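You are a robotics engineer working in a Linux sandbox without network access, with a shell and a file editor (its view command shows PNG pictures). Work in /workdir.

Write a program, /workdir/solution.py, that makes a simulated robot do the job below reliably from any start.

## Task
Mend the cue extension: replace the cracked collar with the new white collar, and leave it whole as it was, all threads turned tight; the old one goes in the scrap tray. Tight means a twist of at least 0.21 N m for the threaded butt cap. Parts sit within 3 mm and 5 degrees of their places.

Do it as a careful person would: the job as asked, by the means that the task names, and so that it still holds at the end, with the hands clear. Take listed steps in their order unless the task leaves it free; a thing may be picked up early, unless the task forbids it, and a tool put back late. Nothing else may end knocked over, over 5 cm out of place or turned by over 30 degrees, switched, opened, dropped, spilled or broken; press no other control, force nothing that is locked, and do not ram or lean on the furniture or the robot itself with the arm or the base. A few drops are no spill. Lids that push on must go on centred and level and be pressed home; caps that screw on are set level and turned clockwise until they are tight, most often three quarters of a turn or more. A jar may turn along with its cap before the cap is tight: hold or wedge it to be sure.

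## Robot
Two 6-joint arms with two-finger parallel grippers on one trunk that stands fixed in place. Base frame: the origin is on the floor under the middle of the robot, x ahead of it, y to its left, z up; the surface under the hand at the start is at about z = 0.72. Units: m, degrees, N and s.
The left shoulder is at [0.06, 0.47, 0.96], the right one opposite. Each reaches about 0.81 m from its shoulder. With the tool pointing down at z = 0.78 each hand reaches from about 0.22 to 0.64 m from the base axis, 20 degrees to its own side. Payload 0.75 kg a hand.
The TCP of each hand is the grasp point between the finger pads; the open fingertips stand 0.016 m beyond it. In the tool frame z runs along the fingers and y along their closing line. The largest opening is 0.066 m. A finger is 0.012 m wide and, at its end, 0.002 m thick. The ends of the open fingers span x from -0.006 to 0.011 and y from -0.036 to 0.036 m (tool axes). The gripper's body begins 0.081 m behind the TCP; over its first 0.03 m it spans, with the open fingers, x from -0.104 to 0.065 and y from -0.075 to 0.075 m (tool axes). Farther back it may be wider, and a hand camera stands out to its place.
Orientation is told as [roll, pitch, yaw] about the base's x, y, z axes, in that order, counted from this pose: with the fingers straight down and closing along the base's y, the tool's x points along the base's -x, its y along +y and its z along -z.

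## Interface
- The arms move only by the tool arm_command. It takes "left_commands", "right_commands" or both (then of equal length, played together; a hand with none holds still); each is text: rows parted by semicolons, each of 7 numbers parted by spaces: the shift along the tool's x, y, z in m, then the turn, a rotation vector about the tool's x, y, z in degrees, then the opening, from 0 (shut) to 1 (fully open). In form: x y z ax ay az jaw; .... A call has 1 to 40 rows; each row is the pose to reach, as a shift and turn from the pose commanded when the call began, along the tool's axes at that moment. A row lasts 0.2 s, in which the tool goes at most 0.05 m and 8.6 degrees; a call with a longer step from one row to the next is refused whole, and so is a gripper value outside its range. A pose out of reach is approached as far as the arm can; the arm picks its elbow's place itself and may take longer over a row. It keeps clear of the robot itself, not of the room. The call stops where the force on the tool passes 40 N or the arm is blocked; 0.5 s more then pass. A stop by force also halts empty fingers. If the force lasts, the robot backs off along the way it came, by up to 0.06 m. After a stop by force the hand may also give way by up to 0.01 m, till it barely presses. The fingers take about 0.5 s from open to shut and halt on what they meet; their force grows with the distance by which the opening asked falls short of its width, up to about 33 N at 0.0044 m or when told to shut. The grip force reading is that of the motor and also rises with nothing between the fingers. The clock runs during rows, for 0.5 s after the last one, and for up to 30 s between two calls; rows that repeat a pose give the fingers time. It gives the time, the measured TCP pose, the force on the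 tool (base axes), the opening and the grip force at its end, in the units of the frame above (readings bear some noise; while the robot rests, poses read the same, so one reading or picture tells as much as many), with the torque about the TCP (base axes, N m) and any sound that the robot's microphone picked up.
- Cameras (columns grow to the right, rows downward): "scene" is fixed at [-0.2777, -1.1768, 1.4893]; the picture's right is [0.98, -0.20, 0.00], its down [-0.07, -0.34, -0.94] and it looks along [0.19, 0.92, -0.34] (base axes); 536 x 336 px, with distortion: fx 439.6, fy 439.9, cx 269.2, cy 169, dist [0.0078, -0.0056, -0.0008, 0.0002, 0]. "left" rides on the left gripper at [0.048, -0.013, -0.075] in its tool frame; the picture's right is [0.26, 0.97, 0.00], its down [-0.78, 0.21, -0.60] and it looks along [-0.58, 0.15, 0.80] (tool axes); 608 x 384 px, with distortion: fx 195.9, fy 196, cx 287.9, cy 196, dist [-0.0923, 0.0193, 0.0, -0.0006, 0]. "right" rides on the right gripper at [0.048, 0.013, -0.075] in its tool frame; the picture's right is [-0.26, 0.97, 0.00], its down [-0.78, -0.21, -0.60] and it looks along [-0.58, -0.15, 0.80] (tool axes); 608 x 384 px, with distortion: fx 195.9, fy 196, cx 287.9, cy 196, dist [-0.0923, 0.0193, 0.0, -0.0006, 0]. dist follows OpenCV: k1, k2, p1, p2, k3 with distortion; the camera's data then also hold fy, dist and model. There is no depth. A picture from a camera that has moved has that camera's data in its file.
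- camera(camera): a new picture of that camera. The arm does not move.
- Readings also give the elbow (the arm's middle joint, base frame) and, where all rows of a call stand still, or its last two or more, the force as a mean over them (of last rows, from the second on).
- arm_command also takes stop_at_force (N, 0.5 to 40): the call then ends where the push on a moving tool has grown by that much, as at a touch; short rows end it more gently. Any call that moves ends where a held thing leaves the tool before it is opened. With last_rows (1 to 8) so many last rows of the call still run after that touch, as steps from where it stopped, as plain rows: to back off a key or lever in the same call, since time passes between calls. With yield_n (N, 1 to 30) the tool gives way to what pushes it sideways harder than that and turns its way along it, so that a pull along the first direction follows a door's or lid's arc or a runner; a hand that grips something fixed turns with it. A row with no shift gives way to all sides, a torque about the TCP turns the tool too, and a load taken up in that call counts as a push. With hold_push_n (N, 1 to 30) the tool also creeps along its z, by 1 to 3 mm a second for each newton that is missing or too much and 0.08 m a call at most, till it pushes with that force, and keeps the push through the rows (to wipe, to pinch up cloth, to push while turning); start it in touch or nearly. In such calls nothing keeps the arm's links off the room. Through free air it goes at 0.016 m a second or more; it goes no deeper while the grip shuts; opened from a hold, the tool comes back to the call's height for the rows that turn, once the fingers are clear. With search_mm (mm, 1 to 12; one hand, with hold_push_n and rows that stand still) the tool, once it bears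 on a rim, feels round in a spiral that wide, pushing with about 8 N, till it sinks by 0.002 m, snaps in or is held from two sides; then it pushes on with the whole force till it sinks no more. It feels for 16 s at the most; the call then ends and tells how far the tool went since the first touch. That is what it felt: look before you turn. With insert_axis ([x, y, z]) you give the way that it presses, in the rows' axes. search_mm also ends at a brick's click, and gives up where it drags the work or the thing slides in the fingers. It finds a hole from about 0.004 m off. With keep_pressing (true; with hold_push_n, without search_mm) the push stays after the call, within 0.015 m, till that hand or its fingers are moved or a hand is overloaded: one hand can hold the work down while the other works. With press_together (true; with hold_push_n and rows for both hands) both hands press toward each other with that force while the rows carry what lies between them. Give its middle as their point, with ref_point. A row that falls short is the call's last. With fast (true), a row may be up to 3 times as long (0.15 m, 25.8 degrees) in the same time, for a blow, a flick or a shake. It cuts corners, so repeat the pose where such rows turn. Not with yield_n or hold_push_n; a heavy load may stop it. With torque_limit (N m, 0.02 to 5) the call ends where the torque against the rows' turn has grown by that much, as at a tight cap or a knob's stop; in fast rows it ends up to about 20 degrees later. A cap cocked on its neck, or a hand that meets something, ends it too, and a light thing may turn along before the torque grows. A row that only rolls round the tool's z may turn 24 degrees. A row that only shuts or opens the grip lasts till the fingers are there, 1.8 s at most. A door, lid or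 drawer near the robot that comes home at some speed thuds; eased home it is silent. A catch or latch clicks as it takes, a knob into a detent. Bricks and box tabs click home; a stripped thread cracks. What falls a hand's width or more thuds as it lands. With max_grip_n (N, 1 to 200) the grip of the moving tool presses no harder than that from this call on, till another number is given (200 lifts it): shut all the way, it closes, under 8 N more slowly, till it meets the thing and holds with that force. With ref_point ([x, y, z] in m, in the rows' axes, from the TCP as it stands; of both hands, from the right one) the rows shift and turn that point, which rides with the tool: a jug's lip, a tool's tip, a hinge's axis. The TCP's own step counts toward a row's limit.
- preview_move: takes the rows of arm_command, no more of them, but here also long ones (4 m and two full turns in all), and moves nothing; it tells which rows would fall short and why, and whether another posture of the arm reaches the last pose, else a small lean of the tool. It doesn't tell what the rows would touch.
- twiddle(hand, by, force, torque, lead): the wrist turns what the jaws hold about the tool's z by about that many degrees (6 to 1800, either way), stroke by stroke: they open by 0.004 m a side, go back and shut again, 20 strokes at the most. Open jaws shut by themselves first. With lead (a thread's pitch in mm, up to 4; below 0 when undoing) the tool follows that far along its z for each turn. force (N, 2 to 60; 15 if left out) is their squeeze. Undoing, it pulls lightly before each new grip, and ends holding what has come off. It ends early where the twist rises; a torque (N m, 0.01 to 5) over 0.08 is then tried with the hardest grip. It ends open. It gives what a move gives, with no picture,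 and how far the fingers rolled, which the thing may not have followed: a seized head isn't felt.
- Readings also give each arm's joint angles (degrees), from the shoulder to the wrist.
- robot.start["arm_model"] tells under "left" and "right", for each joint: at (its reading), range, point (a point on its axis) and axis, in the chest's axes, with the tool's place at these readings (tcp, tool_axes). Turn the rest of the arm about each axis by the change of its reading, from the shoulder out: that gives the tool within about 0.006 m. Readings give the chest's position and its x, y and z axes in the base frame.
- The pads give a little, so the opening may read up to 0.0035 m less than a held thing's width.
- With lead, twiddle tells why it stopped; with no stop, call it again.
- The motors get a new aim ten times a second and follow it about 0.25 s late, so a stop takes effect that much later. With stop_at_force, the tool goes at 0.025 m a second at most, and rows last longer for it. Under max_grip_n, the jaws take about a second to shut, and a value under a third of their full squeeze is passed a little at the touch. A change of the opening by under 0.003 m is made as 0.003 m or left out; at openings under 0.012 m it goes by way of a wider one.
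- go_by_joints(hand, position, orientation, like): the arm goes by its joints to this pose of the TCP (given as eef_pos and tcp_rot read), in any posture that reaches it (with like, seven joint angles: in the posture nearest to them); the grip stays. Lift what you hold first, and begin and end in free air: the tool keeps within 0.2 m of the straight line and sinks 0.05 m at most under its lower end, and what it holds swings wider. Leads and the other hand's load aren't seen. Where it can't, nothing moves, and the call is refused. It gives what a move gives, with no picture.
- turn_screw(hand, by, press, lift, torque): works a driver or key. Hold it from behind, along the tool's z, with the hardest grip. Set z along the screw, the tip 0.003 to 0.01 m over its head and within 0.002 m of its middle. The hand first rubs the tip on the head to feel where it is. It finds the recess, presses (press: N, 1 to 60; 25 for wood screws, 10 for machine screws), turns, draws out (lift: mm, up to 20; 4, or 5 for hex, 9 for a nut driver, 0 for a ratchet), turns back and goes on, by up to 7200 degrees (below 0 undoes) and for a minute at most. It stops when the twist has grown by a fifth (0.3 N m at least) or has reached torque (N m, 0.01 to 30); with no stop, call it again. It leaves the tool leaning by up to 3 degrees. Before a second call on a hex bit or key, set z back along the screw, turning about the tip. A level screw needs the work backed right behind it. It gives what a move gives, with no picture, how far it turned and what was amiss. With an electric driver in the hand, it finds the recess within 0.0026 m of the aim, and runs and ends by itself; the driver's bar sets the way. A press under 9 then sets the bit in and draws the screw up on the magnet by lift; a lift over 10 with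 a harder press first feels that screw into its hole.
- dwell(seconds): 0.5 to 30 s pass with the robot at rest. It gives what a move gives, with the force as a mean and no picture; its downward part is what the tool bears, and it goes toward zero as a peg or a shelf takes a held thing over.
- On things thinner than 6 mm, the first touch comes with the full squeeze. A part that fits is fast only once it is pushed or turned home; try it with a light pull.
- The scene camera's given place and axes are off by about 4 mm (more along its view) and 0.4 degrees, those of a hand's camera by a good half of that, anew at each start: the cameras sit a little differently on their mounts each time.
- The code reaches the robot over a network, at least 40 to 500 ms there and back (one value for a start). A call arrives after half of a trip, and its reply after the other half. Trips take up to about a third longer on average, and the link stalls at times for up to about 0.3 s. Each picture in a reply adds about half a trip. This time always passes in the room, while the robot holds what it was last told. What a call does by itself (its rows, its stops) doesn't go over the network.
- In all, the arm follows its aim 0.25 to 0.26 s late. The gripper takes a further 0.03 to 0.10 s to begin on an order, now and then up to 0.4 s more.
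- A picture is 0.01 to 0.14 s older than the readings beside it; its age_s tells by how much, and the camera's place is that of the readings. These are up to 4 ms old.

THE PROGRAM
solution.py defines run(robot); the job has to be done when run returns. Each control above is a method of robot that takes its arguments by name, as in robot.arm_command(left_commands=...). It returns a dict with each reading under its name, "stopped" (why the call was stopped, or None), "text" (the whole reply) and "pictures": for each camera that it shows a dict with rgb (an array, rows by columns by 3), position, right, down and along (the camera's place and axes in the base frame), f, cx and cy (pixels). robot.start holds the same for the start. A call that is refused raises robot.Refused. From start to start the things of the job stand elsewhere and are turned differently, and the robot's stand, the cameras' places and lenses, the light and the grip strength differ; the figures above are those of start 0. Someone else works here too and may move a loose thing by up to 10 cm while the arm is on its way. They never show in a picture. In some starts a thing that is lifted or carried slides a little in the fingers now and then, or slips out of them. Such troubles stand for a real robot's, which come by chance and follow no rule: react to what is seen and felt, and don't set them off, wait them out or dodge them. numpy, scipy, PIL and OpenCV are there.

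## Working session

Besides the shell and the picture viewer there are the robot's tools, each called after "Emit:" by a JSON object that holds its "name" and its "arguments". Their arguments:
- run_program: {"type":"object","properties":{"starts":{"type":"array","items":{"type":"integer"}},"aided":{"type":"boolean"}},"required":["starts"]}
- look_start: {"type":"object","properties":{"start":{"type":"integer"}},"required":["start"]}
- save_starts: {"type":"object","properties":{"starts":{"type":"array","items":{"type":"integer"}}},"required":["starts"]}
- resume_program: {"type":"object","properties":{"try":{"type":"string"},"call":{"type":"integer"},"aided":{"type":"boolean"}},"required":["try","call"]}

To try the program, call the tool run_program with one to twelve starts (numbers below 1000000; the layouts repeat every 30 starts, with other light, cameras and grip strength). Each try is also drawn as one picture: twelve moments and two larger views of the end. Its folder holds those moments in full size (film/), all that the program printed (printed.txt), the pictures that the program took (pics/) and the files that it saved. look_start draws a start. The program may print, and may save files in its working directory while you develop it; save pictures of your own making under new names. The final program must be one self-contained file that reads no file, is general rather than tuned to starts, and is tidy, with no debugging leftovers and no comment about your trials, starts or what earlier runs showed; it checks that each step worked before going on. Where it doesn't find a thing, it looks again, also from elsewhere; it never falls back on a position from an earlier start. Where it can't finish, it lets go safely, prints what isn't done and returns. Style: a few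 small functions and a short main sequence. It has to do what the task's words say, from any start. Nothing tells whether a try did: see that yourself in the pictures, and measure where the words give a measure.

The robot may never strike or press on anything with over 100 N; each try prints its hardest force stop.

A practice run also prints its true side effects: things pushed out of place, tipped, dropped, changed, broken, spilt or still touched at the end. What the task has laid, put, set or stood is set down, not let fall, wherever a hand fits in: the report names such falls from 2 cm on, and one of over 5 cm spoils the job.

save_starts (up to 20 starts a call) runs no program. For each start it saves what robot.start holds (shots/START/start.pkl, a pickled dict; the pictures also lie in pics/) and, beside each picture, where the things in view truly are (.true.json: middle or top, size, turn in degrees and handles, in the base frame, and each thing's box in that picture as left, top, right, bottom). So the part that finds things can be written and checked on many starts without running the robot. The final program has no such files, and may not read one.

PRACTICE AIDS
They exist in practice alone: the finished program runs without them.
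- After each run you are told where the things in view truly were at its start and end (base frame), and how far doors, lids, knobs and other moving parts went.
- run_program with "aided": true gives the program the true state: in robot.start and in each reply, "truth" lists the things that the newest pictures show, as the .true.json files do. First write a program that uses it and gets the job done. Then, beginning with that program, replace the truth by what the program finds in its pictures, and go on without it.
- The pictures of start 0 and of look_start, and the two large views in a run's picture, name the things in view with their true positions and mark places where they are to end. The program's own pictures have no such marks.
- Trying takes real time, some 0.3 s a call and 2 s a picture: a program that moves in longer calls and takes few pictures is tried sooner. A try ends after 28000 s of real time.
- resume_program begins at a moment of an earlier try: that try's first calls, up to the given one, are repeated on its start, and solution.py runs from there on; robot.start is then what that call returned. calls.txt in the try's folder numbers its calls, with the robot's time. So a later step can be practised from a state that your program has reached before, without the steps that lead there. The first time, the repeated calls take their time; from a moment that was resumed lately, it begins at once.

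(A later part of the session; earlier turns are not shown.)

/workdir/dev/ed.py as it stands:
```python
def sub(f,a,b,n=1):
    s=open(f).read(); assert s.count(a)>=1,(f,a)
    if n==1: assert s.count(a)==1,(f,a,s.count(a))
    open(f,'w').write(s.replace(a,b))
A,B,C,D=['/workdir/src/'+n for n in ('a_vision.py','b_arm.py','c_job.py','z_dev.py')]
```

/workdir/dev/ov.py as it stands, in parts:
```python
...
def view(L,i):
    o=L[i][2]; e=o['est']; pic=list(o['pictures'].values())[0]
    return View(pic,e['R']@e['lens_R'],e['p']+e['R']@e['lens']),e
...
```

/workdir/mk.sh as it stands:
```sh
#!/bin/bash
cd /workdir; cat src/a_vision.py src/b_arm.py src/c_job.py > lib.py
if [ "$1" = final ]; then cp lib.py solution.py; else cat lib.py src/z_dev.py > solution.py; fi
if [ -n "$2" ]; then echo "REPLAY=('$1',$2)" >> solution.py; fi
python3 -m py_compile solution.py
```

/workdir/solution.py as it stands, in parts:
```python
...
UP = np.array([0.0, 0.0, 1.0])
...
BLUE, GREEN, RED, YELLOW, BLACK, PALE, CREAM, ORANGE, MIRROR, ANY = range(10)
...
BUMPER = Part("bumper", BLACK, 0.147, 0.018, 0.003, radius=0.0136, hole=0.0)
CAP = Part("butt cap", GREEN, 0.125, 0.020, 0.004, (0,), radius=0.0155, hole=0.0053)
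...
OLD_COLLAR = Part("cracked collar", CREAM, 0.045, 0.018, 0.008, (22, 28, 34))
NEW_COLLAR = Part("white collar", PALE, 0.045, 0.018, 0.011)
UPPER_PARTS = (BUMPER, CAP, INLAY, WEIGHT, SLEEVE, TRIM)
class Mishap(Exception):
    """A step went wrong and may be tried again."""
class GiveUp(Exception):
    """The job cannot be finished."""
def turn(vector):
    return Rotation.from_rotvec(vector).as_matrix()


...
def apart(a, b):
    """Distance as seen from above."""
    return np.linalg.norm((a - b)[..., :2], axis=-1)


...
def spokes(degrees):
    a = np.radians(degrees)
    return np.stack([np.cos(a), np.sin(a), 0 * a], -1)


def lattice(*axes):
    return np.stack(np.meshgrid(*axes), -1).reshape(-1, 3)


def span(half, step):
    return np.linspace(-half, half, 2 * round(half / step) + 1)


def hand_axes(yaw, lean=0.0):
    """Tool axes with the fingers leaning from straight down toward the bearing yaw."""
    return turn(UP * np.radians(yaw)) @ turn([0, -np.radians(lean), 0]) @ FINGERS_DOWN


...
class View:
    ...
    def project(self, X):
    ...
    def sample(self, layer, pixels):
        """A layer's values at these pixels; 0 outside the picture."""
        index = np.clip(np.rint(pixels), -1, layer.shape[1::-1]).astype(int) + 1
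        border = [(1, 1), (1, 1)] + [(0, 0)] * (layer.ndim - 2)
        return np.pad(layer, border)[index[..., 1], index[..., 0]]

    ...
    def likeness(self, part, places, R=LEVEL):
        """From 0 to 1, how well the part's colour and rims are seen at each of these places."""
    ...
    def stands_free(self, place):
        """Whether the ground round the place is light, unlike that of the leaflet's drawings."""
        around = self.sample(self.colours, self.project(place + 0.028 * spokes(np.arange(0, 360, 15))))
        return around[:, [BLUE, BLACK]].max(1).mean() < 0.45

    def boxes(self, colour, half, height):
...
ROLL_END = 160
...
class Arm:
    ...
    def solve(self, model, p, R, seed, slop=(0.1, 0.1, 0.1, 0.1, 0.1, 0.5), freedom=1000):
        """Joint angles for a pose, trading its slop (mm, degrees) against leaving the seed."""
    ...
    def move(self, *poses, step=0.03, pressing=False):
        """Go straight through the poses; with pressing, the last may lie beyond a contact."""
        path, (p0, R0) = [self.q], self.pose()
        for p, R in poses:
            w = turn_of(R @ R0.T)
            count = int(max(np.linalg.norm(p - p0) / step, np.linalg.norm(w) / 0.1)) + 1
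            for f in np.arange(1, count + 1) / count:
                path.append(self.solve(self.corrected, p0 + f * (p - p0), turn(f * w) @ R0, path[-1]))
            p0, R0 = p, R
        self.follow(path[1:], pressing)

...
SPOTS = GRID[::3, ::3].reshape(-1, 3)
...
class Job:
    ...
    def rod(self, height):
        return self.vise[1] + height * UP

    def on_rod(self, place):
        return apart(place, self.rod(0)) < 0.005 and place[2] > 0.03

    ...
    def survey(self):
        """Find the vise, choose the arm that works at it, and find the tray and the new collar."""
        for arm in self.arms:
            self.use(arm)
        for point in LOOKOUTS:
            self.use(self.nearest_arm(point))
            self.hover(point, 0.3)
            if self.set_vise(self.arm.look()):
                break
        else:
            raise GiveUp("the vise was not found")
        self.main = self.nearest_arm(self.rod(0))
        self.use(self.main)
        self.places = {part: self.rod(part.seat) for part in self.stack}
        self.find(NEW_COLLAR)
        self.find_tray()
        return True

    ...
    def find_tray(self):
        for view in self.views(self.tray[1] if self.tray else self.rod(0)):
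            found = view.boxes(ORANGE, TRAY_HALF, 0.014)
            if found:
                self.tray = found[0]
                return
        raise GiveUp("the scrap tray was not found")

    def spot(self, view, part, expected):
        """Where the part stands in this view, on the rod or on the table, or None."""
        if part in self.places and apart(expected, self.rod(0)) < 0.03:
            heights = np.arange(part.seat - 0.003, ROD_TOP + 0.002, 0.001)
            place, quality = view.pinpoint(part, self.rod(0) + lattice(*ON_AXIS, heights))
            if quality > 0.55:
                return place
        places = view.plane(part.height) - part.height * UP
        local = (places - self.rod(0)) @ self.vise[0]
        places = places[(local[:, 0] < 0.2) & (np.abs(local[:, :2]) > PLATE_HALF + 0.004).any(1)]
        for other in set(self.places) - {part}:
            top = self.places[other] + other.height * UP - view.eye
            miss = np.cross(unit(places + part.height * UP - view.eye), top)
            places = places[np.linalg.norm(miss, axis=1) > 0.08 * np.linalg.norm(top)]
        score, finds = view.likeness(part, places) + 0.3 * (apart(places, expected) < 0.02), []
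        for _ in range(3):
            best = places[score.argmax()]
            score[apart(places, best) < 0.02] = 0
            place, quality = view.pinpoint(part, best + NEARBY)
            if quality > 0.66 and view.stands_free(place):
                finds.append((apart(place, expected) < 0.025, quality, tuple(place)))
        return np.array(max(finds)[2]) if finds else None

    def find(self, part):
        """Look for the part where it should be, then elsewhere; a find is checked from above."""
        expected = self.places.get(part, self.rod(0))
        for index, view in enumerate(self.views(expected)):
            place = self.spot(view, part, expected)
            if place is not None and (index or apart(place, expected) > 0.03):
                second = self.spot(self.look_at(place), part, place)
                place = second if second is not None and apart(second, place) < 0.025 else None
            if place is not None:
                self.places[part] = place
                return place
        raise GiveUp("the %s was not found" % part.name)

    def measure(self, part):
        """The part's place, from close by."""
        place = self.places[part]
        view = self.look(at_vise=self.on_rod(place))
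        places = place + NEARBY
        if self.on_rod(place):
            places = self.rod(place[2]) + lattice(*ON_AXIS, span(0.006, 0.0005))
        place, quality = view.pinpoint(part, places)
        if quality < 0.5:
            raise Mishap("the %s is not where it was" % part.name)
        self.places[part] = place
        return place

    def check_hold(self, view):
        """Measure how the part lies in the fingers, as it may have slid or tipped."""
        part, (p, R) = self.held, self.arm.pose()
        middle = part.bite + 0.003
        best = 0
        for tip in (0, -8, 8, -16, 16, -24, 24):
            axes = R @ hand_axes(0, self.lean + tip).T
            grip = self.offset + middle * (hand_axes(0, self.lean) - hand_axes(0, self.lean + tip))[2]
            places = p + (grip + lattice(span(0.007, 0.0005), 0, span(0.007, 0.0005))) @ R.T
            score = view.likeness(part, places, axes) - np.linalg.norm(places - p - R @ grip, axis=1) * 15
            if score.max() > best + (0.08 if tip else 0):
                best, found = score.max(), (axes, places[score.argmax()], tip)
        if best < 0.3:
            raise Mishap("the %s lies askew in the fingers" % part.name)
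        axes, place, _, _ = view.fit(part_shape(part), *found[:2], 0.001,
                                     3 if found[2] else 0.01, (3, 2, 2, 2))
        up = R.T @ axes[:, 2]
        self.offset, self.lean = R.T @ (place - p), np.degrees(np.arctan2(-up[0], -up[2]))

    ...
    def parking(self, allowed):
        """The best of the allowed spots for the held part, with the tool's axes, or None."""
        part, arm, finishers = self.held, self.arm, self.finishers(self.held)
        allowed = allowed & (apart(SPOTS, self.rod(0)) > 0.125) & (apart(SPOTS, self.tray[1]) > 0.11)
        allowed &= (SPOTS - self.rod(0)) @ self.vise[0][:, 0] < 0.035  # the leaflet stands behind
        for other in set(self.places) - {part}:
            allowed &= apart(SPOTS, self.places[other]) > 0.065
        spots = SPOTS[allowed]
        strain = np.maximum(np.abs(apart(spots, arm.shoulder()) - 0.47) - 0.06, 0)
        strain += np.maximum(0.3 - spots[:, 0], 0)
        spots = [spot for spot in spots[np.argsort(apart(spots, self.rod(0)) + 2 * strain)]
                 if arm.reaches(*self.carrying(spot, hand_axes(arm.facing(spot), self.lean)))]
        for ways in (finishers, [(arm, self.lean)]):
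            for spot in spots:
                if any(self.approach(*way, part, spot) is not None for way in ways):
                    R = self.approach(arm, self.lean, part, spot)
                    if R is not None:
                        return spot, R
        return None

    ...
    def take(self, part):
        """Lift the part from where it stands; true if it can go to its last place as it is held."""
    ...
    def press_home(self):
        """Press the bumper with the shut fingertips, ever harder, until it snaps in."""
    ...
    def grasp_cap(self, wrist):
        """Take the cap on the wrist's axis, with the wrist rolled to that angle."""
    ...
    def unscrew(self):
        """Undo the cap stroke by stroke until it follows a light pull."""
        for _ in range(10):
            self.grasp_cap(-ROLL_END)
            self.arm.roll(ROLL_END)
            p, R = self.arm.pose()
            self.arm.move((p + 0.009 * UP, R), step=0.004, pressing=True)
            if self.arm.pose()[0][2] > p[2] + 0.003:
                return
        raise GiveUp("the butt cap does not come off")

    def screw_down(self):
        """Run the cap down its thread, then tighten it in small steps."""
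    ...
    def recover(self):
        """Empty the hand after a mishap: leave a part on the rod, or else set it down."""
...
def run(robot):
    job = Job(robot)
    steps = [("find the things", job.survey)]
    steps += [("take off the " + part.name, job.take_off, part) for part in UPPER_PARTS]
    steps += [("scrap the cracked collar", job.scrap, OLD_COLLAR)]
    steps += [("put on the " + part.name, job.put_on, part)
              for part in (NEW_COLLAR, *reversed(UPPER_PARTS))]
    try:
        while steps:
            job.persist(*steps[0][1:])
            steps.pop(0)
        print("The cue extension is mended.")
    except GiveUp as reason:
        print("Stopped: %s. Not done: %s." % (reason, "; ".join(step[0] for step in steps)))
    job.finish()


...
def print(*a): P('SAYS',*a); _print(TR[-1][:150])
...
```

```bash
cd /workdir; cp -r src /tmp/src_018; python3 - <<'E'
import sys; sys.path.insert(0,'dev')
from ed import *
sub(C,"            if quality > 0.55:\n","            if quality > (0.45 if part.colour == MIRROR else 0.55):\n")
sub(C,'''            if quality > 0.66 and view.stands_free(place):
                finds.append((apart(place, expected) < 0.025, quality, tuple(place)))
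''','''            as_expected = apart(place, expected) < 0.025
            if quality > (0.62 if as_expected else 0.66) and view.stands_free(place):
                finds.append((as_expected, quality, tuple(place)))
''')
sub(C,'''raise GiveUp("the %s was not found" % part.name)''','''raise Mishap("the %s was not found" % part.name)''')
sub(C,'''raise GiveUp("the scrap tray was not found")''','''raise Mishap("the scrap tray was not found")''')
sub(C,'''raise GiveUp("the vise was not found")''','''raise Mishap("the vise was not found")''')
sub(C,'''        for _ in range(10):
            self.grasp_cap(-ROLL_END)''','''        for pull in np.linspace(0.007, 0.016, 10):
            self.grasp_cap(-ROLL_END)''')
sub(C,"self.arm.move((p + 0.009 * UP, R), step=0.004, pressing=True)","self.arm.move((p + pull * UP, R), step=0.004, pressing=True)")
sub(C,'''        if self.on_rod(place):
            if place[2] < part.seat + 0.006 and (part in self.fast or part not in (CAP, BUMPER)):
                return True
            if part is CAP and place[2] < part.seat + 0.012:
                self.screw_down()
                return False
            if part is BUMPER and place[2] < part.seat + 0.006:
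                self.press_home()
                return False
        if self.take(part):
''','''        fasten = {CAP: self.screw_down, BUMPER: self.press_home}.get(part)
        if self.on_rod(place) and place[2] < part.seat + (0.006 if part is BUMPER else 0.012):
            if part in self.fast or not fasten:
                return True
            fasten()
        elif self.take(part):
''')
sub(C,'''        for _ in range(10):
            try:
                self.recover()''','''        for _ in range(12):
            try:
                self.recover()''')
E
./mk.sh final; awk 'length>100 {print FILENAME": "FNR": "length}' solution.py; python3 -m pyflakes solution.py 2>&1 | head; grep -n "#" solution.py | cut -c1-130; wc -l solution.py; sed -n '/def survey/,/def views/p' solution.py
```

```text
solution.py: 205: 103
solution.py: 558: 102
solution.py: 857: 102
solution.py: 859: 106
solution.py: 936: 101
python3.13: No module named pyflakes
19:CLEAR = 0.175  # fingertips and held parts travel at this height
31:    seat: float  # height of its underside on the rod
33:    bite: float  # the fingertips end this far above its underside
34:    leans: tuple = (10, 16)  # leans of the hand, in degrees, that suit it at the rod
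97:# ---------------------------------------------------------------- pictures
182:        near = top if part.colour == MIRROR else 0.0004  # a mirror's side looks like the table
260:# ---------------------------------------------------------------- shapes
261:# A shape maps the eye's place to outline points, their tangents, outward ways and colours.
367:# ---------------------------------------------------------------- arms
370:PLAY = np.radians([0.10, 0.75, 0.28, 0.12, 0.08, 0.12])  # friction holds each joint this far back
372:STIFFNESS = np.array([43, 265, 227, 10, 37, 10])  # of the joints, in N m a radian
374:STRETCH = 0.594  # with the wrist farther from the shoulder, the arm gets unsteady
398:        self.low[2] = np.radians(28)  # keeps the elbow from stretching straight
614:# ---------------------------------------------------------------- the job
616:PAD = np.array([0.0038, 0, 0.016])  # middle of the fingertips, in the tool's axes
617:PALM = 0.088  # the rod's end may stand this far into the hand
631:PLANK = lattice(0.172, span(0.16, 0.02), [0.08, 0.1, 0.12, 0.14])  # the robot's own front edge
633:TIGHT = 0.42  # N m as read, with a margin for the wrist's friction
648:        self.stack = {OLD_COLLAR, *UPPER_PARTS}  # the parts that haven't been touched yet
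650:        self.usable = SPOTS[:, 0] > 0.26  # the spots where a part may be parked
651:        self.lean, self.offset = 0.0, PAD  # how the part lies in the hand
653:    # ------------------------------------------------------------ getting about
721:    # ------------------------------------------------------------ looking
869:    # ------------------------------------------------------------ planning
937:        allowed &= (SPOTS - self.rod(0)) @ self.vise[0][:, 0] < 0.035  # the leaflet stands behind
953:    # ------------------------------------------------------------ handling
1006:            if width < 0.015:  # the bare rod, so it has to be sought elsewhere
1145:    # ------------------------------------------------------------ steps
1146:    # Each looks first, and returns true only when it sees that its work is done.
1212 solution.py
    def survey(self):
        """Find the vise, choose the arm that works at it, and find the tray and the new collar."""
        for arm in self.arms:
            self.use(arm)
        for point in LOOKOUTS:
            self.use(self.nearest_arm(point))
            self.hover(point, 0.3)
            if self.set_vise(self.arm.look()):
                break
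        else:
            raise Mishap("the vise was not found")
        self.main = self.nearest_arm(self.rod(0))
        self.use(self.main)
        self.places = {part: self.rod(part.seat) for part in self.stack}
        self.find(NEW_COLLAR)
        self.find_tray()
        return True

    def views(self, near):
```

```bash
cd /workdir; python3 - <<'E'
import sys; sys.path.insert(0,'dev')
from ed import *
sub(A,'''        around = self.sample(self.colours, self.project(place + 0.028 * spokes(np.arange(0, 360, 15))))
        return around[:, [BLUE, BLACK]].max(1).mean() < 0.45
''','''        around = self.project(place + 0.028 * spokes(np.arange(0, 360, 15)))
        return self.sample(self.colours, around)[:, [BLUE, BLACK]].max(1).mean() < 0.45
''')
sub(B,'''                path.append(self.solve(self.corrected, p0 + f * (p - p0), turn(f * w) @ R0, path[-1]))
''','''                between = p0 + f * (p - p0), turn(f * w) @ R0
                path.append(self.solve(self.corrected, *between, path[-1]))
''')
sub(C,'''            axes = R @ hand_axes(0, self.lean + tip).T
            grip = self.offset + middle * (hand_axes(0, self.lean) - hand_axes(0, self.lean + tip))[2]
            places = p + (grip + lattice(span(0.007, 0.0005), 0, span(0.007, 0.0005))) @ R.T
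            score = view.likeness(part, places, axes) - np.linalg.norm(places - p - R @ grip, axis=1) * 15
''','''            tipped = hand_axes(0, self.lean + tip)
            grip = self.offset + middle * (hand_axes(0, self.lean) - tipped)[2]
            axes, places = R @ tipped.T, p + (grip + slides) @ R.T
            score = view.likeness(part, places, axes) - 15 * np.linalg.norm(slides, axis=1)
''')
sub(C,'''        middle = part.bite + 0.003
        best = 0
''','''        slides = lattice(span(0.007, 0.0005), 0, span(0.007, 0.0005))
        middle, best = part.bite + 0.003, 0
''')
sub(C,'''        allowed = allowed & (apart(SPOTS, self.rod(0)) > 0.125) & (apart(SPOTS, self.tray[1]) > 0.11)
''','''        allowed = allowed & (apart(SPOTS, self.rod(0)) > 0.125)
        allowed &= apart(SPOTS, self.tray[1]) > 0.11
''')
sub(C,'''        for _ in range(12):
            try:
                self.recover()
                if step(*arguments):
                    return
            except self.mishaps as mishap:
                print("Trying again:", mishap)
        raise GiveUp("it failed again and again")
''','''        """Repeat a step until it sees that its work is done."""
        reason = "the part does not stay where it is put"
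        for _ in range(12):
            try:
                self.recover()
                if step(*arguments):
                    return
            except self.mishaps as mishap:
                reason = str(mishap)
                print("Trying again:", reason)
        raise GiveUp(reason)
''')
sub(C,'''              for part in (NEW_COLLAR, *reversed(UPPER_PARTS))]
''','''              for part in (NEW_COLLAR, *reversed(UPPER_PARTS))]
    steps += [("see that the cracked collar is still in the tray", job.scrap, OLD_COLLAR)]
''')
E
./mk.sh final; awk 'length>100 {print FILENAME": "FNR": "length}' solution.py; tail -75 solution.py; md5sum solution.py; cp solution.py /tmp/final_019.py
```

```text
        elif self.arm and self.arm.jaw < OPEN:
            self.arm.open()

    # ------------------------------------------------------------ steps
    # Each looks first, and returns true only when it sees that its work is done.

    def take_off(self, part):
        if not self.on_rod(self.find(part)):
            return True
        self.take(part)
        self.park()
        return False

    def scrap(self, part):
        place = self.find(part)
        self.find_tray()
        if self.in_tray(place):
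            return True
        if self.take(part):
            self.lay_in_tray()
        else:
            self.park()
        return False

    def put_on(self, part):
        place = self.find(part)
        fasten = {CAP: self.screw_down, BUMPER: self.press_home}.get(part)
        if self.on_rod(place) and place[2] < part.seat + (0.006 if part is BUMPER else 0.012):
            if part in self.fast or not fasten:
                return True
            fasten()
        elif self.take(part):
            self.slide_on()
        else:
            self.park()
        return False

    def persist(self, step, *arguments):
        """Repeat a step until it sees that its work is done."""
        reason = "the part does not stay where it is put"
        for _ in range(12):
            try:
                self.recover()
                if step(*arguments):
                    return
            except self.mishaps as mishap:
                reason = str(mishap)
                print("Trying again:", reason)
        raise GiveUp(reason)

    def finish(self):
        """Let go of anything still held and take the hands away."""
        for action in (self.recover, lambda: self.held and self.slide_on(), self.rest):
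            try:
                action()
            except (GiveUp, *self.mishaps) as trouble:
                print("While clearing the hands:", trouble)


def run(robot):
    job = Job(robot)
    steps = [("find the things", job.survey)]
    steps += [("take off the " + part.name, job.take_off, part) for part in UPPER_PARTS]
    steps += [("scrap the cracked collar", job.scrap, OLD_COLLAR)]
    steps += [("put on the " + part.name, job.put_on, part)
              for part in (NEW_COLLAR, *reversed(UPPER_PARTS))]
    steps += [("see that the cracked collar is still in the tray", job.scrap, OLD_COLLAR)]
    try:
        while steps:
            job.persist(*steps[0][1:])
            steps.pop(0)
        print("The cue extension is mended.")
    except GiveUp as reason:
        print("Stopped: %s. Not done: %s." % (reason, "; ".join(step[0] for step in steps)))
    job.finish()
b775aeecb71d4a74a63e08507921fc29  solution.py
```

Emit:
{"name": "run_program", "arguments": {"starts": [2003,2044,2067,2095,2112,2129,2150,2176,2201,2221,2258,2300]}}

```text
start 2003: the program ran to its end; ended at 953 s after 555 calls; force stops 0; side effects: none; picture: runs/019_start2003/film.png
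truly, at the start (base frame, m): white collar middle [0.49, 0.212, 0.729], turned 5.0 degrees; red wooden sleeve middle [0.515, 0.11, 0.807], turned -90.0 degrees; threaded butt cap middle [0.515, 0.11, 0.855], turned -90.0 degrees; cracked collar middle [0.515, 0.11, 0.774], turned -90.0 degrees; scrap tray top [0.555, -0.05, 0.724], turned -90.0 degrees; orange scrap tray middle [0.555, -0.05, 0.732], turned -90.0 degrees; red tape gun middle [0.464, 0.515, 0.749], turned 0.0 degrees
truly, at the end (base frame, m): white collar middle [0.515, 0.11, 0.774], turned -5.0 degrees; silver trim ring middle [0.515, 0.11, 0.788], turned -87.0 degrees; red wooden sleeve middle [0.515, 0.109, 0.807], turned -87.0 degrees; brass balance weight middle [0.515, 0.11, 0.828], turned -64.0 degrees; blue inlay ring middle [0.515, 0.109, 0.84], turned -107.0 degrees; threaded butt cap middle [0.515, 0.11, 0.855], turned -127.0 degrees; push-on bumper middle [0.515, 0.11, 0.876], turned -92.0 degrees; cracked collar middle [0.564, -0.045, 0.733], turned -144.0 degrees; scrap tray top [0.556, -0.05, 0.724], turned -90.0 degrees; red tape gun middle [0.464, 0.515, 0.749], turned 0.0 degrees
truly, parts that move: brown carton right top flap turns from 90 (shut) to 0 (open) degrees: -0 at the start, -0 to -0 on the way, -0 at the end
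Trying again: the brass weight is not where it was
The cue extension is mended.

start 2044: the program ran to its end; ended at 935 s after 559 calls; force stops 0; side effects: none; picture: runs/019_start2044/film.png
truly, at the start (base frame, m): white collar middle [0.519, 0.235, 0.729], turned 131.0 degrees; silver trim ring middle [0.415, 0.06, 0.788], turned -90.0 degrees; red wooden sleeve middle [0.415, 0.06, 0.807], turned -90.0 degrees; brass balance weight middle [0.415, 0.06, 0.828], turned -90.0 degrees; blue inlay ring middle [0.415, 0.06, 0.84], turned -90.0 degrees; threaded butt cap middle [0.415, 0.06, 0.855], turned -90.0 degrees; push-on bumper middle [0.415, 0.06, 0.876], turned -90.0 degrees; cracked collar middle [0.415, 0.06, 0.774], turned -90.0 degrees; scrap tray top [0.455, -0.1, 0.724], turned -90.0 degrees; orange scrap tray middle [0.455, -0.1, 0.732], turned -90.0 degrees; red tape gun middle [0.364, 0.465, 0.749], turned 0.0 degrees; cue extension leaflet middle [0.697, 0.196, 0.853], turned -92.0 degrees
truly, at the end (base frame, m): white collar middle [0.415, 0.06, 0.774], turned 113.0 degrees; silver trim ring middle [0.415, 0.06, 0.788], turned -121.0 degrees; red wooden sleeve middle [0.415, 0.06, 0.807], turned -87.0 degrees; brass balance weight middle [0.415, 0.06, 0.828], turned -87.0 degrees; blue inlay ring middle [0.415, 0.06, 0.84], turned -88.0 degrees; threaded butt cap middle [0.415, 0.06, 0.855], turned -138.0 degrees; push-on bumper middle [0.415, 0.06, 0.876], turned -90.0 degrees; cracked collar middle [0.461, -0.096, 0.733], turned -134.0 degrees; scrap tray top [0.455, -0.1, 0.724], turned -90.0 degrees
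truly, parts that move: brown carton right top flap turns from 90 (shut) to 0 (open) degrees: -0 at the start, -0 to -0 on the way, -0 at the end; brown carton back wall turns from 90 (shut) to 0 (open) degrees: 178 at the start, 178 to 178 on the way, 178 at the end; brown carton back top flap turns from 90 (shut) to 0 (open) degrees: 0 at the start, 0 to 0 on the way, 0 at the end
The cue extension is mended.

start 2067: the program ran to its end; ended at 1040 s after 623 calls; force stops 0; side effects: none; picture: runs/019_start2067/film.png
truly, at the start (base frame, m): white collar middle [0.403, 0.209, 0.729], turned 30.0 degrees; silver trim ring middle [0.465, 0.16, 0.788], turned -90.0 degrees; red wooden sleeve middle [0.465, 0.16, 0.807], turned -90.0 degrees; threaded butt cap middle [0.465, 0.16, 0.855], turned -90.0 degrees; push-on bumper middle [0.465, 0.16, 0.876], turned -90.0 degrees; cracked collar middle [0.465, 0.16, 0.774], turned -90.0 degrees; scrap tray top [0.505, 0.0, 0.724], turned -90.0 degrees; orange scrap tray middle [0.505, 0.0, 0.732], turned -90.0 degrees
truly, at the end (base frame, m): red wooden sleeve middle [0.465, 0.16, 0.807], turned -89.0 degrees; threaded butt cap middle [0.465, 0.16, 0.855], turned -115.0 degrees; push-on bumper middle [0.465, 0.16, 0.876], turned -88.0 degrees; cracked collar middle [0.51, -0.004, 0.733], turned -44.0 degrees; scrap tray top [0.501, 0.003, 0.724], turned -91.0 degrees; red tape gun middle [0.414, 0.565, 0.749], turned 0.0 degrees
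truly, parts that move: brown carton right wall turns from 90 (shut) to 0 (open) degrees: 2 at the start, 2 to 2 on the way, 2 at the end; brown carton right top flap turns from 90 (shut) to 0 (open) degrees: -0 at the start, -0 to -0 on the way, -0 at the end; brown carton back wall turns from 90 (shut) to 0 (open) degrees: 178 at the start, 178 to 178 on the way, 178 at the end; brown carton right bottom flap turns from 90 (shut) to 0 (open) degrees: -0 at the start, -0 to -0 on the way, -0 at the end
Trying again: the cracked collar is not where it was
The cue extension is mended.

start 2095: the program ran to its end; ended at 781 s after 563 calls; force stops 0; side effects: none; picture: runs/019_start2095/film.png
truly, at the start (base frame, m): white collar middle [0.347, 0.179, 0.729], turned -142.0 degrees; silver trim ring middle [0.415, 0.06, 0.788], turned -90.0 degrees; red wooden sleeve middle [0.415, 0.06, 0.807], turned -90.0 degrees; brass balance weight middle [0.415, 0.06, 0.828], turned -90.0 degrees; blue inlay ring middle [0.415, 0.06, 0.84], turned -90.0 degrees; threaded butt cap middle [0.415, 0.06, 0.855], turned -90.0 degrees; push-on bumper middle [0.415, 0.06, 0.876], turned -90.0 degrees; cracked collar middle [0.415, 0.06, 0.774], turned -90.0 degrees; scrap tray top [0.455, -0.1, 0.724], turned -90.0 degrees; orange scrap tray middle [0.455, -0.1, 0.732], turned -90.0 degrees; red tape gun middle [0.364, 0.465, 0.749], turned 0.0 degrees
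truly, at the end (base frame, m): blue inlay ring middle [0.415, 0.06, 0.84], turned -90.0 degrees; threaded butt cap middle [0.415, 0.06, 0.855], turned -132.0 degrees; push-on bumper middle [0.415, 0.06, 0.876], turned -90.0 degrees; cracked collar middle [0.461, -0.094, 0.733], turned -135.0 degrees; scrap tray top [0.455, -0.1, 0.724], turned -90.0 degrees; red tape gun middle [0.364, 0.465, 0.749], turned 0.0 degrees; orange scrap tray middle [0.455, -0.1, 0.732], turned -90.0 degrees
truly, parts that move: brown carton right top flap turns from 90 (shut) to 0 (open) degrees: -0 at the start, -0 to -0 on the way, -0 at the end; brown carton back wall turns from 90 (shut) to 0 (open) degrees: 178 at the start, 178 to 178 on the way, 178 at the end; brown carton back top flap turns from 90 (shut) to 0 (open) degrees: 0 at the start, 0 to 0 on the way, 0 at the end
The cue extension is mended.

start 2112: the program ran to its end; ended at 819 s after 538 calls; force stops 0; side effects: none; picture: runs/019_start2112/film.png
truly, at the start (base frame, m): white collar middle [0.327, 0.14, 0.729], turned -173.0 degrees; cracked collar middle [0.465, 0.11, 0.774], turned -90.0 degrees; scrap tray top [0.505, -0.05, 0.724], turned -90.0 degrees; orange scrap tray middle [0.505, -0.05, 0.732], turned -90.0 degrees; red tape gun middle [0.414, 0.515, 0.749], turned 0.0 degrees
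truly, at the end (base frame, m): brass balance weight middle [0.465, 0.11, 0.828], turned -117.0 degrees; blue inlay ring middle [0.465, 0.11, 0.84], turned -88.0 degrees; threaded butt cap middle [0.465, 0.11, 0.855], turned -119.0 degrees; push-on bumper middle [0.465, 0.11, 0.876], turned -88.0 degrees; cracked collar middle [0.511, -0.053, 0.733], turned -86.0 degrees; scrap tray top [0.505, -0.05, 0.724], turned -90.0 degrees; red tape gun middle [0.414, 0.515, 0.749], turned 0.0 degrees
truly, parts that move: brown carton right wall turns from 90 (shut) to 0 (open) degrees: 2 at the start, 2 to 2 on the way, 2 at the end; brown carton right top flap turns from 90 (shut) to 0 (open) degrees: -0 at the start, -0 to -0 on the way, -0 at the end; brown carton back wall turns from 90 (shut) to 0 (open) degrees: 178 at the start, 178 to 178 on the way, 178 at the end; brown carton back bottom flap turns from 90 (shut) to 0 (open) degrees: 0 at the start, 0 to 0 on the way, 0 at the end
The cue extension is mended.

start 2129: the program ran to its end; ended at 761 s after 537 calls; force stops 0; side effects: none; picture: runs/019_start2129/film.png
truly, at the start (base frame, m): white collar middle [0.52, -0.217, 0.729], turned 74.0 degrees; silver trim ring middle [0.477, -0.18, 0.788], turned -135.0 degrees; red wooden sleeve middle [0.477, -0.18, 0.807], turned -135.0 degrees; brass balance weight middle [0.477, -0.18, 0.828], turned -135.0 degrees; blue inlay ring middle [0.477, -0.18, 0.84], turned -135.0 degrees; threaded butt cap middle [0.477, -0.18, 0.855], turned -135.0 degrees; push-on bumper middle [0.477, -0.18, 0.876], turned -135.0 degrees; cracked collar middle [0.477, -0.18, 0.774], turned -135.0 degrees; scrap tray top [0.416, -0.098, 0.724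], turned -144.0 degrees; orange scrap tray middle [0.416, -0.098, 0.732], turned -144.0 degrees
truly, at the end (base frame, m): white collar middle [0.477, -0.18, 0.774], turned -2.0 degrees; silver trim ring middle [0.478, -0.18, 0.788], turned -158.0 degrees; red wooden sleeve middle [0.477, -0.181, 0.807], turned -144.0 degrees; brass balance weight middle [0.478, -0.18, 0.828], turned -137.0 degrees; blue inlay ring middle [0.478, -0.18, 0.84], turned -119.0 degrees; threaded butt cap middle [0.477, -0.18, 0.855], turned -172.0 degrees; push-on bumper middle [0.477, -0.18, 0.876], turned -137.0 degrees; cracked collar middle [0.422, -0.096, 0.733], turned 130.0 degrees; scrap tray top [0.416, -0.098, 0.724], turned -144.0 degrees; orange scrap tray middle [0.416, -0.098, 0.732], turned -144.0 degrees
The cue extension is mended.

start 2150: the program ran to its end; ended at 766 s after 540 calls; force stops 0; side effects: none; picture: runs/019_start2150/film.png
truly, at the start (base frame, m): white collar middle [0.33, 0.18, 0.729], turned 67.0 degrees; silver trim ring middle [0.415, -0.04, 0.788], turned -90.0 degrees; red wooden sleeve middle [0.415, -0.04, 0.807], turned -90.0 degrees; brass balance weight middle [0.415, -0.04, 0.828], turned -90.0 degrees; blue inlay ring middle [0.415, -0.04, 0.84], turned -90.0 degrees; threaded butt cap middle [0.415, -0.04, 0.855], turned -90.0 degrees; push-on bumper middle [0.415, -0.04, 0.876], turned -90.0 degrees; cracked collar middle [0.415, -0.04, 0.774], turned -90.0 degrees; scrap tray top [0.455, -0.2, 0.724], turned -90.0 degrees; orange scrap tray middle [0.455, -0.2, 0.732], turned -90.0 degrees
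truly, at the end (base frame, m): white collar middle [0.415, -0.04, 0.774], turned 49.0 degrees; silver trim ring middle [0.415, -0.04, 0.788], turned -92.0 degrees; red wooden sleeve middle [0.415, -0.04, 0.807], turned -89.0 degrees; brass balance weight middle [0.415, -0.04, 0.828], turned -92.0 degrees; blue inlay ring middle [0.415, -0.04, 0.84], turned -92.0 degrees; threaded butt cap middle [0.415, -0.04, 0.855], turned -123.0 degrees; push-on bumper middle [0.415, -0.04, 0.876], turned -82.0 degrees; cracked collar middle [0.461, -0.197, 0.733], turned -138.0 degrees; scrap tray top [0.455, -0.2, 0.724], turned -90.0 degrees; red tape gun middle [0.364, 0.365, 0.749], turned 0.0 degrees; orange scrap tray middle [0.455, -0.2, 0.732], turned -90.0 degrees; brown carton back wall middle [0.405, 0.59, 0.731], turned to 178.0 degrees (shut 90.0, open 0.0)
truly, parts that move: brown carton right bottom flap turns from 90 (shut) to 0 (open) degrees: -0 at the start, -0 to -0 on the way, -0 at the end; brown carton back bottom flap turns from 90 (shut) to 0 (open) degrees: 0 at the start, 0 to 0 on the way, 0 at the end; brown carton right wall turns from 90 (shut) to 0 (open) degrees: 2 at the start, 2 to 2 on the way, 2 at the end; brown carton back wall turns from 90 (shut) to 0 (open) degrees: 178 at the start, 178 to 178 on the way, 178 at the end; brown carton right top flap turns from 90 (shut) to 0 (open) degrees: -0 at the start, -0 to -0 on the way, -0 at the end; brown carton back top flap turns from 90 (shut) to 0 (open) degrees: 0 at the start, 0 to 0 on the way, 0 at the end
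The cue extension is mended.

start 2176: the program ran to its end; ended at 882 s after 557 calls; force stops 0; side effects: none; picture: runs/019_start2176/film.png
truly, at the start (base frame, m): white collar middle [0.339, -0.086, 0.729], turned -173.0 degrees; silver trim ring middle [0.415, 0.06, 0.788], turned -90.0 degrees; red wooden sleeve middle [0.415, 0.06, 0.807], turned -90.0 degrees; brass balance weight middle [0.415, 0.06, 0.828], turned -90.0 degrees; blue inlay ring middle [0.415, 0.06, 0.84], turned -90.0 degrees; threaded butt cap middle [0.415, 0.06, 0.855], turned -90.0 degrees; push-on bumper middle [0.415, 0.06, 0.876], turned -90.0 degrees; cracked collar middle [0.415, 0.06, 0.774], turned -90.0 degrees; scrap tray top [0.455, -0.1, 0.724], turned -90.0 degrees; orange scrap tray middle [0.455, -0.1, 0.732], turned -90.0 degrees; cue extension leaflet middle [0.641, 0.045, 0.853], turned -89.0 degrees; red tape gun middle [0.364, 0.465, 0.749], turned 0.0 degrees
truly, at the end (base frame, m): threaded butt cap middle [0.415, 0.06, 0.855], turned -140.0 degrees; push-on bumper middle [0.415, 0.06, 0.876], turned -90.0 degrees; cracked collar middle [0.458, -0.096, 0.733], turned 157.0 degrees; scrap tray top [0.455, -0.1, 0.724], turned -90.0 degrees; red tape gun middle [0.364, 0.465, 0.749], turned 0.0 degrees
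truly, parts that move: brown carton right top flap turns from 90 (shut) to 0 (open) degrees: -0 at the start, -0 to -0 on the way, -0 at the end; brown carton back wall turns from 90 (shut) to 0 (open) degrees: 178 at the start, 178 to 178 on the way, 178 at the end; brown carton back top flap turns from 90 (shut) to 0 (open) degrees: 0 at the start, 0 to 0 on the way, 0 at the end
The cue extension is mended.

start 2201: the program ran to its end; ended at 944 s after 542 calls; force stops 0; side effects: none; picture: runs/019_start2201/film.png
truly, at the start (base frame, m): white collar middle [0.308, 0.11, 0.729], turned -88.0 degrees; silver trim ring middle [0.465, 0.11, 0.788], turned -90.0 degrees; red wooden sleeve middle [0.465, 0.11, 0.807], turned -90.0 degrees; cracked collar middle [0.465, 0.11, 0.774], turned -90.0 degrees; scrap tray top [0.505, -0.05, 0.724], turned -90.0 degrees; red tape gun middle [0.414, 0.515, 0.749], turned 0.0 degrees; orange scrap tray middle [0.505, -0.05, 0.732], turned -90.0 degrees
truly, at the end (base frame, m): red wooden sleeve middle [0.465, 0.11, 0.807], turned -88.0 degrees; blue inlay ring middle [0.465, 0.11, 0.84], turned -86.0 degrees; threaded butt cap middle [0.465, 0.11, 0.855], turned -111.0 degrees; push-on bumper middle [0.465, 0.11, 0.876], turned -86.0 degrees; cracked collar middle [0.509, -0.058, 0.733], turned -75.0 degrees; scrap tray top [0.506, -0.052, 0.724], turned -90.0 degrees; red tape gun middle [0.414, 0.515, 0.749], turned 0.0 degrees
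truly, parts that move: brown carton right wall turns from 90 (shut) to 0 (open) degrees: 2 at the start, 2 to 2 on the way, 2 at the end; brown carton right top flap turns from 90 (shut) to 0 (open) degrees: -0 at the start, -0 to -0 on the way, -0 at the end; brown carton back wall turns from 90 (shut) to 0 (open) degrees: 178 at the start, 178 to 178 on the way, 178 at the end; brown carton back bottom flap turns from 90 (shut) to 0 (open) degrees: 0 at the start, 0 to 0 on the way, 0 at the end; brown carton right bottom flap turns from 90 (shut) to 0 (open) degrees: -0 at the start, -0 to -0 on the way, -0 at the end; brown carton back top flap turns from 90 (shut) to 0 (open) degrees: 0 at the start, 0 to 0 on the way, 0 at the end
Trying again: the brass weight is not where it was
The cue extension is mended.

start 2221: the program ran to its end; ended at 839 s after 579 calls; force stops 0; side effects: none; picture: runs/019_start2221/film.png
truly, at the start (base frame, m): white collar middle [0.312, -0.135, 0.729], turned 48.0 degrees; silver trim ring middle [0.415, -0.04, 0.788], turned -90.0 degrees; red wooden sleeve middle [0.415, -0.04, 0.807], turned -90.0 degrees; brass balance weight middle [0.415, -0.04, 0.828], turned -90.0 degrees; blue inlay ring middle [0.415, -0.04, 0.84], turned -90.0 degrees; threaded butt cap middle [0.415, -0.04, 0.855], turned -90.0 degrees; push-on bumper middle [0.415, -0.04, 0.876], turned -90.0 degrees; cracked collar middle [0.415, -0.04, 0.774], turned -90.0 degrees; scrap tray top [0.334, 0.114, 0.724], turned -108.0 degrees; orange scrap tray middle [0.334, 0.114, 0.732], turned -108.0 degrees; red tape gun middle [0.364, 0.365, 0.749], turned 0.0 degrees
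truly, at the end (base frame, m): white collar middle [0.415, -0.04, 0.774], turned 39.0 degrees; silver trim ring middle [0.415, -0.04, 0.788], turned -92.0 degrees; red wooden sleeve middle [0.415, -0.04, 0.807], turned 32.0 degrees; brass balance weight middle [0.415, -0.041, 0.828], turned -93.0 degrees; blue inlay ring middle [0.415, -0.041, 0.84], turned -47.0 degrees; threaded butt cap middle [0.415, -0.04, 0.855], turned -124.0 degrees; push-on bumper middle [0.415, -0.04, 0.876], turned -90.0 degrees; cracked collar middle [0.337, 0.12, 0.733], turned -77.0 degrees; scrap tray top [0.334, 0.114, 0.724], turned -108.0 degrees; red tape gun middle [0.364, 0.365, 0.749], turned 0.0 degrees; brown carton back bottom flap middle [0.316, 0.59, 0.731], turned to 0.0 degrees (shut 90.0, open 0.0); orange scrap tray middle [0.334, 0.114, 0.732], turned -108.0 degrees; brown carton back wall middle [0.405, 0.59, 0.731], turned to 178.0 degrees (shut 90.0, open 0.0)
truly, parts that move: brown carton right bottom flap turns from 90 (shut) to 0 (open) degrees: -0 at the start, -0 to -0 on the way, -0 at the end; brown carton back bottom flap turns from 90 (shut) to 0 (open) degrees: 0 at the start, 0 to 0 on the way, 0 at the end; brown carton right wall turns from 90 (shut) to 0 (open) degrees: 2 at the start, 2 to 2 on the way, 2 at the end; brown carton back wall turns from 90 (shut) to 0 (open) degrees: 178 at the start, 178 to 178 on the way, 178 at the end; brown carton back top flap turns from 90 (shut) to 0 (open) degrees: 0 at the start, 0 to 0 on the way, 0 at the end; brown carton front bottom flap turns from 90 (shut) to 0 (open) degrees: 0 at the start, 0 to 0 on the way, 0 at the end
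Trying again: the red sleeve is not where it was
Trying again: the red sleeve has to be taken another way
The cue extension is mended.

start 2258: the program ran to its end; ended at 857 s after 583 calls; force stops 0; side effects: none; picture: runs/019_start2258/film.png
truly, at the start (base frame, m): white collar middle [0.237, 0.15, 0.729], turned 142.0 degrees; silver trim ring middle [0.415, 0.06, 0.788], turned -90.0 degrees; red wooden sleeve middle [0.415, 0.06, 0.807], turned -90.0 degrees; brass balance weight middle [0.415, 0.06, 0.828], turned -90.0 degrees; blue inlay ring middle [0.415, 0.06, 0.84], turned -90.0 degrees; threaded butt cap middle [0.415, 0.06, 0.855], turned -90.0 degrees; push-on bumper middle [0.415, 0.06, 0.876], turned -90.0 degrees; cracked collar middle [0.415, 0.06, 0.774], turned -90.0 degrees; scrap tray top [0.455, -0.1, 0.724], turned -90.0 degrees; orange scrap tray middle [0.455, -0.1, 0.732], turned -90.0 degrees; cue extension leaflet middle [0.667, 0.024, 0.853], turned -97.0 degrees
truly, at the end (base frame, m): brass balance weight middle [0.415, 0.06, 0.828], turned -86.0 degrees; blue inlay ring middle [0.415, 0.06, 0.84], turned -89.0 degrees; threaded butt cap middle [0.415, 0.06, 0.855], turned -123.0 degrees; push-on bumper middle [0.415, 0.06, 0.876], turned -104.0 degrees; cracked collar middle [0.458, -0.098, 0.733], turned -66.0 degrees; scrap tray top [0.455, -0.1, 0.724], turned -90.0 degrees; red tape gun middle [0.364, 0.465, 0.749], turned 0.0 degrees; orange scrap tray middle [0.455, -0.1, 0.732], turned -90.0 degrees
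truly, parts that move: brown carton back wall turns from 90 (shut) to 0 (open) degrees: 178 at the start, 178 to 178 on the way, 178 at the end; brown carton back bottom flap turns from 90 (shut) to 0 (open) degrees: 0 at the start, 0 to 0 on the way, 0 at the end; brown carton back top flap turns from 90 (shut) to 0 (open) degrees: 0 at the start, 0 to 0 on the way, 0 at the end; brown carton right wall turns from 90 (shut) to 0 (open) degrees: 2 at the start, 2 to 2 on the way, 2 at the end; brown carton right bottom flap turns from 90 (shut) to 0 (open) degrees: -0 at the start, -0 to -0 on the way, -0 at the end; brown carton right top flap turns from 90 (shut) to 0 (open) degrees: -0 at the start, -0 to -0 on the way, -0 at the end
The cue extension is mended.

start 2300: the program ran to its end; ended at 983 s after 550 calls; force stops 0; side effects: none; picture: runs/019_start2300/film.png
truly, at the start (base frame, m): white collar middle [0.33, 0.18, 0.729], turned 67.0 degrees; silver trim ring middle [0.415, -0.04, 0.788], turned -90.0 degrees; red wooden sleeve middle [0.415, -0.04, 0.807], turned -90.0 degrees; brass balance weight middle [0.415, -0.04, 0.828], turned -90.0 degrees; blue inlay ring middle [0.415, -0.04, 0.84], turned -90.0 degrees; threaded butt cap middle [0.415, -0.04, 0.855], turned -90.0 degrees; push-on bumper middle [0.415, -0.04, 0.876], turned -90.0 degrees; cracked collar middle [0.415, -0.04, 0.774], turned -90.0 degrees; scrap tray top [0.455, -0.2, 0.724], turned -90.0 degrees; orange scrap tray middle [0.455, -0.2, 0.732], turned -90.0 degrees; red tape gun middle [0.364, 0.365, 0.749], turned 0.0 degrees; cue extension leaflet middle [0.692, 0.068, 0.853], turned -109.0 degrees
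truly, at the end (base frame, m): white collar middle [0.415, -0.04, 0.774], turned 52.0 degrees; silver trim ring middle [0.415, -0.04, 0.788], turned -92.0 degrees; red wooden sleeve middle [0.415, -0.04, 0.807], turned -91.0 degrees; brass balance weight middle [0.415, -0.04, 0.828], turned -92.0 degrees; blue inlay ring middle [0.415, -0.04, 0.84], turned -95.0 degrees; threaded butt cap middle [0.415, -0.04, 0.855], turned -120.0 degrees; push-on bumper middle [0.415, -0.04, 0.876], turned -84.0 degrees; cracked collar middle [0.463, -0.195, 0.733], turned -137.0 degrees; scrap tray top [0.455, -0.2, 0.724], turned -90.0 degrees; red tape gun middle [0.364, 0.365, 0.749], turned 0.0 degrees; orange scrap tray middle [0.455, -0.2, 0.732], turned -90.0 degrees; brown carton back bottom flap middle [0.316, 0.59, 0.731], turned to 0.0 degrees (shut 90.0, open 0.0); brown carton back wall middle [0.405, 0.59, 0.731], turned to 178.0 degrees (shut 90.0, open 0.0)
truly, parts that move: brown carton right bottom flap turns from 90 (shut) to 0 (open) degrees: -0 at the start, -0 to -0 on the way, -0 at the end; brown carton back bottom flap turns from 90 (shut) to 0 (open) degrees: 0 at the start, 0 to 0 on the way, 0 at the end; brown carton right wall turns from 90 (shut) to 0 (open) degrees: 2 at the start, 2 to 2 on the way, 2 at the end; brown carton back wall turns from 90 (shut) to 0 (open) degrees: 178 at the start, 178 to 178 on the way, 178 at the end; brown carton back top flap turns from 90 (shut) to 0 (open) degrees: 0 at the start, 0 to 0 on the way, 0 at the end
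The cue extension is mended.
```

```bash
cd /workdir; md5sum solution.py /tmp/final_019.py; ls runs/019_start2067 runs/019_start2067/film; ls runs/019_start2067/pics | tail -8; tail -12 runs/019_start2067/calls.txt | cut -c1-220; cat runs/019_start2067/printed.txt; grep -n "torque" runs/019_start2067/calls.txt | tail -3 | cut -c1-250
```

```text
b775aeecb71d4a74a63e08507921fc29  solution.py
b775aeecb71d4a74a63e08507921fc29  /tmp/final_019.py
runs/019_start2067:
calls.txt
film
film.png
pics
printed.txt
solution.py

runs/019_start2067/film:
00_0s.png
01_40s.png
02_73s.png
03_117s.png
04_168s.png
05_233s.png
06_360s.png
07_497s.png
08_647s.png
09_770s.png
10_909s.png
11_1040s.png
672_left.json
672_left.png
675_right.json
675_right.png
677_right.json
677_right.png
679_right.json
679_right.png
612 1016.5 s arm_command
613 1018.7 s arm_command
614 1020.9 s arm_command
615 1021.2 s camera
616 1026.2 s arm_command
617 1029.9 s arm_command
618 1030.2 s camera
619 1032.8 s arm_command
620 1033.2 s camera
621 1035.0 s arm_command
622 1035.3 s camera
623 1040.1 s arm_command
Trying again: the cracked collar is not where it was
The cue extension is mended.
```

```bash
cd /workdir; cat > dev/ends.py <<'E'
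import sys,glob,cv2,numpy as np
rows=[]
for s in sys.argv[2:]:
    d='/workdir/runs/%s_start%s'%(sys.argv[1],s)
    P=sorted(glob.glob(d+'/pics/*.png'),key=lambda f:int(f.split('/')[-1].split('_')[0]))
    ims=[np.ascontiguousarray(cv2.imread(f)[::-1,::-1]) for f in (P[-3],P[-2],P[-1])]
    ims=[cv2.resize((255*(im/255.)**.75).astype('u1')[64:,80:560],None,fx=1.25,fy=1.25,interpolation=cv2.INTER_CUBIC) for im in ims]
    cv2.putText(ims[0],s,(5,22),0,.8,(0,255,255),2); rows.append(np.hstack(ims))
cv2.imwrite('/tmp/m.png',np.vstack(rows))
E
python3 dev/ends.py 019 2067 2095 2112; cp /tmp/m.png /tmp/m1.png; python3 dev/ends.py 019 2176 2201 2258; cp /tmp/m.png /tmp/m2.png
```

```text
(no output)
```

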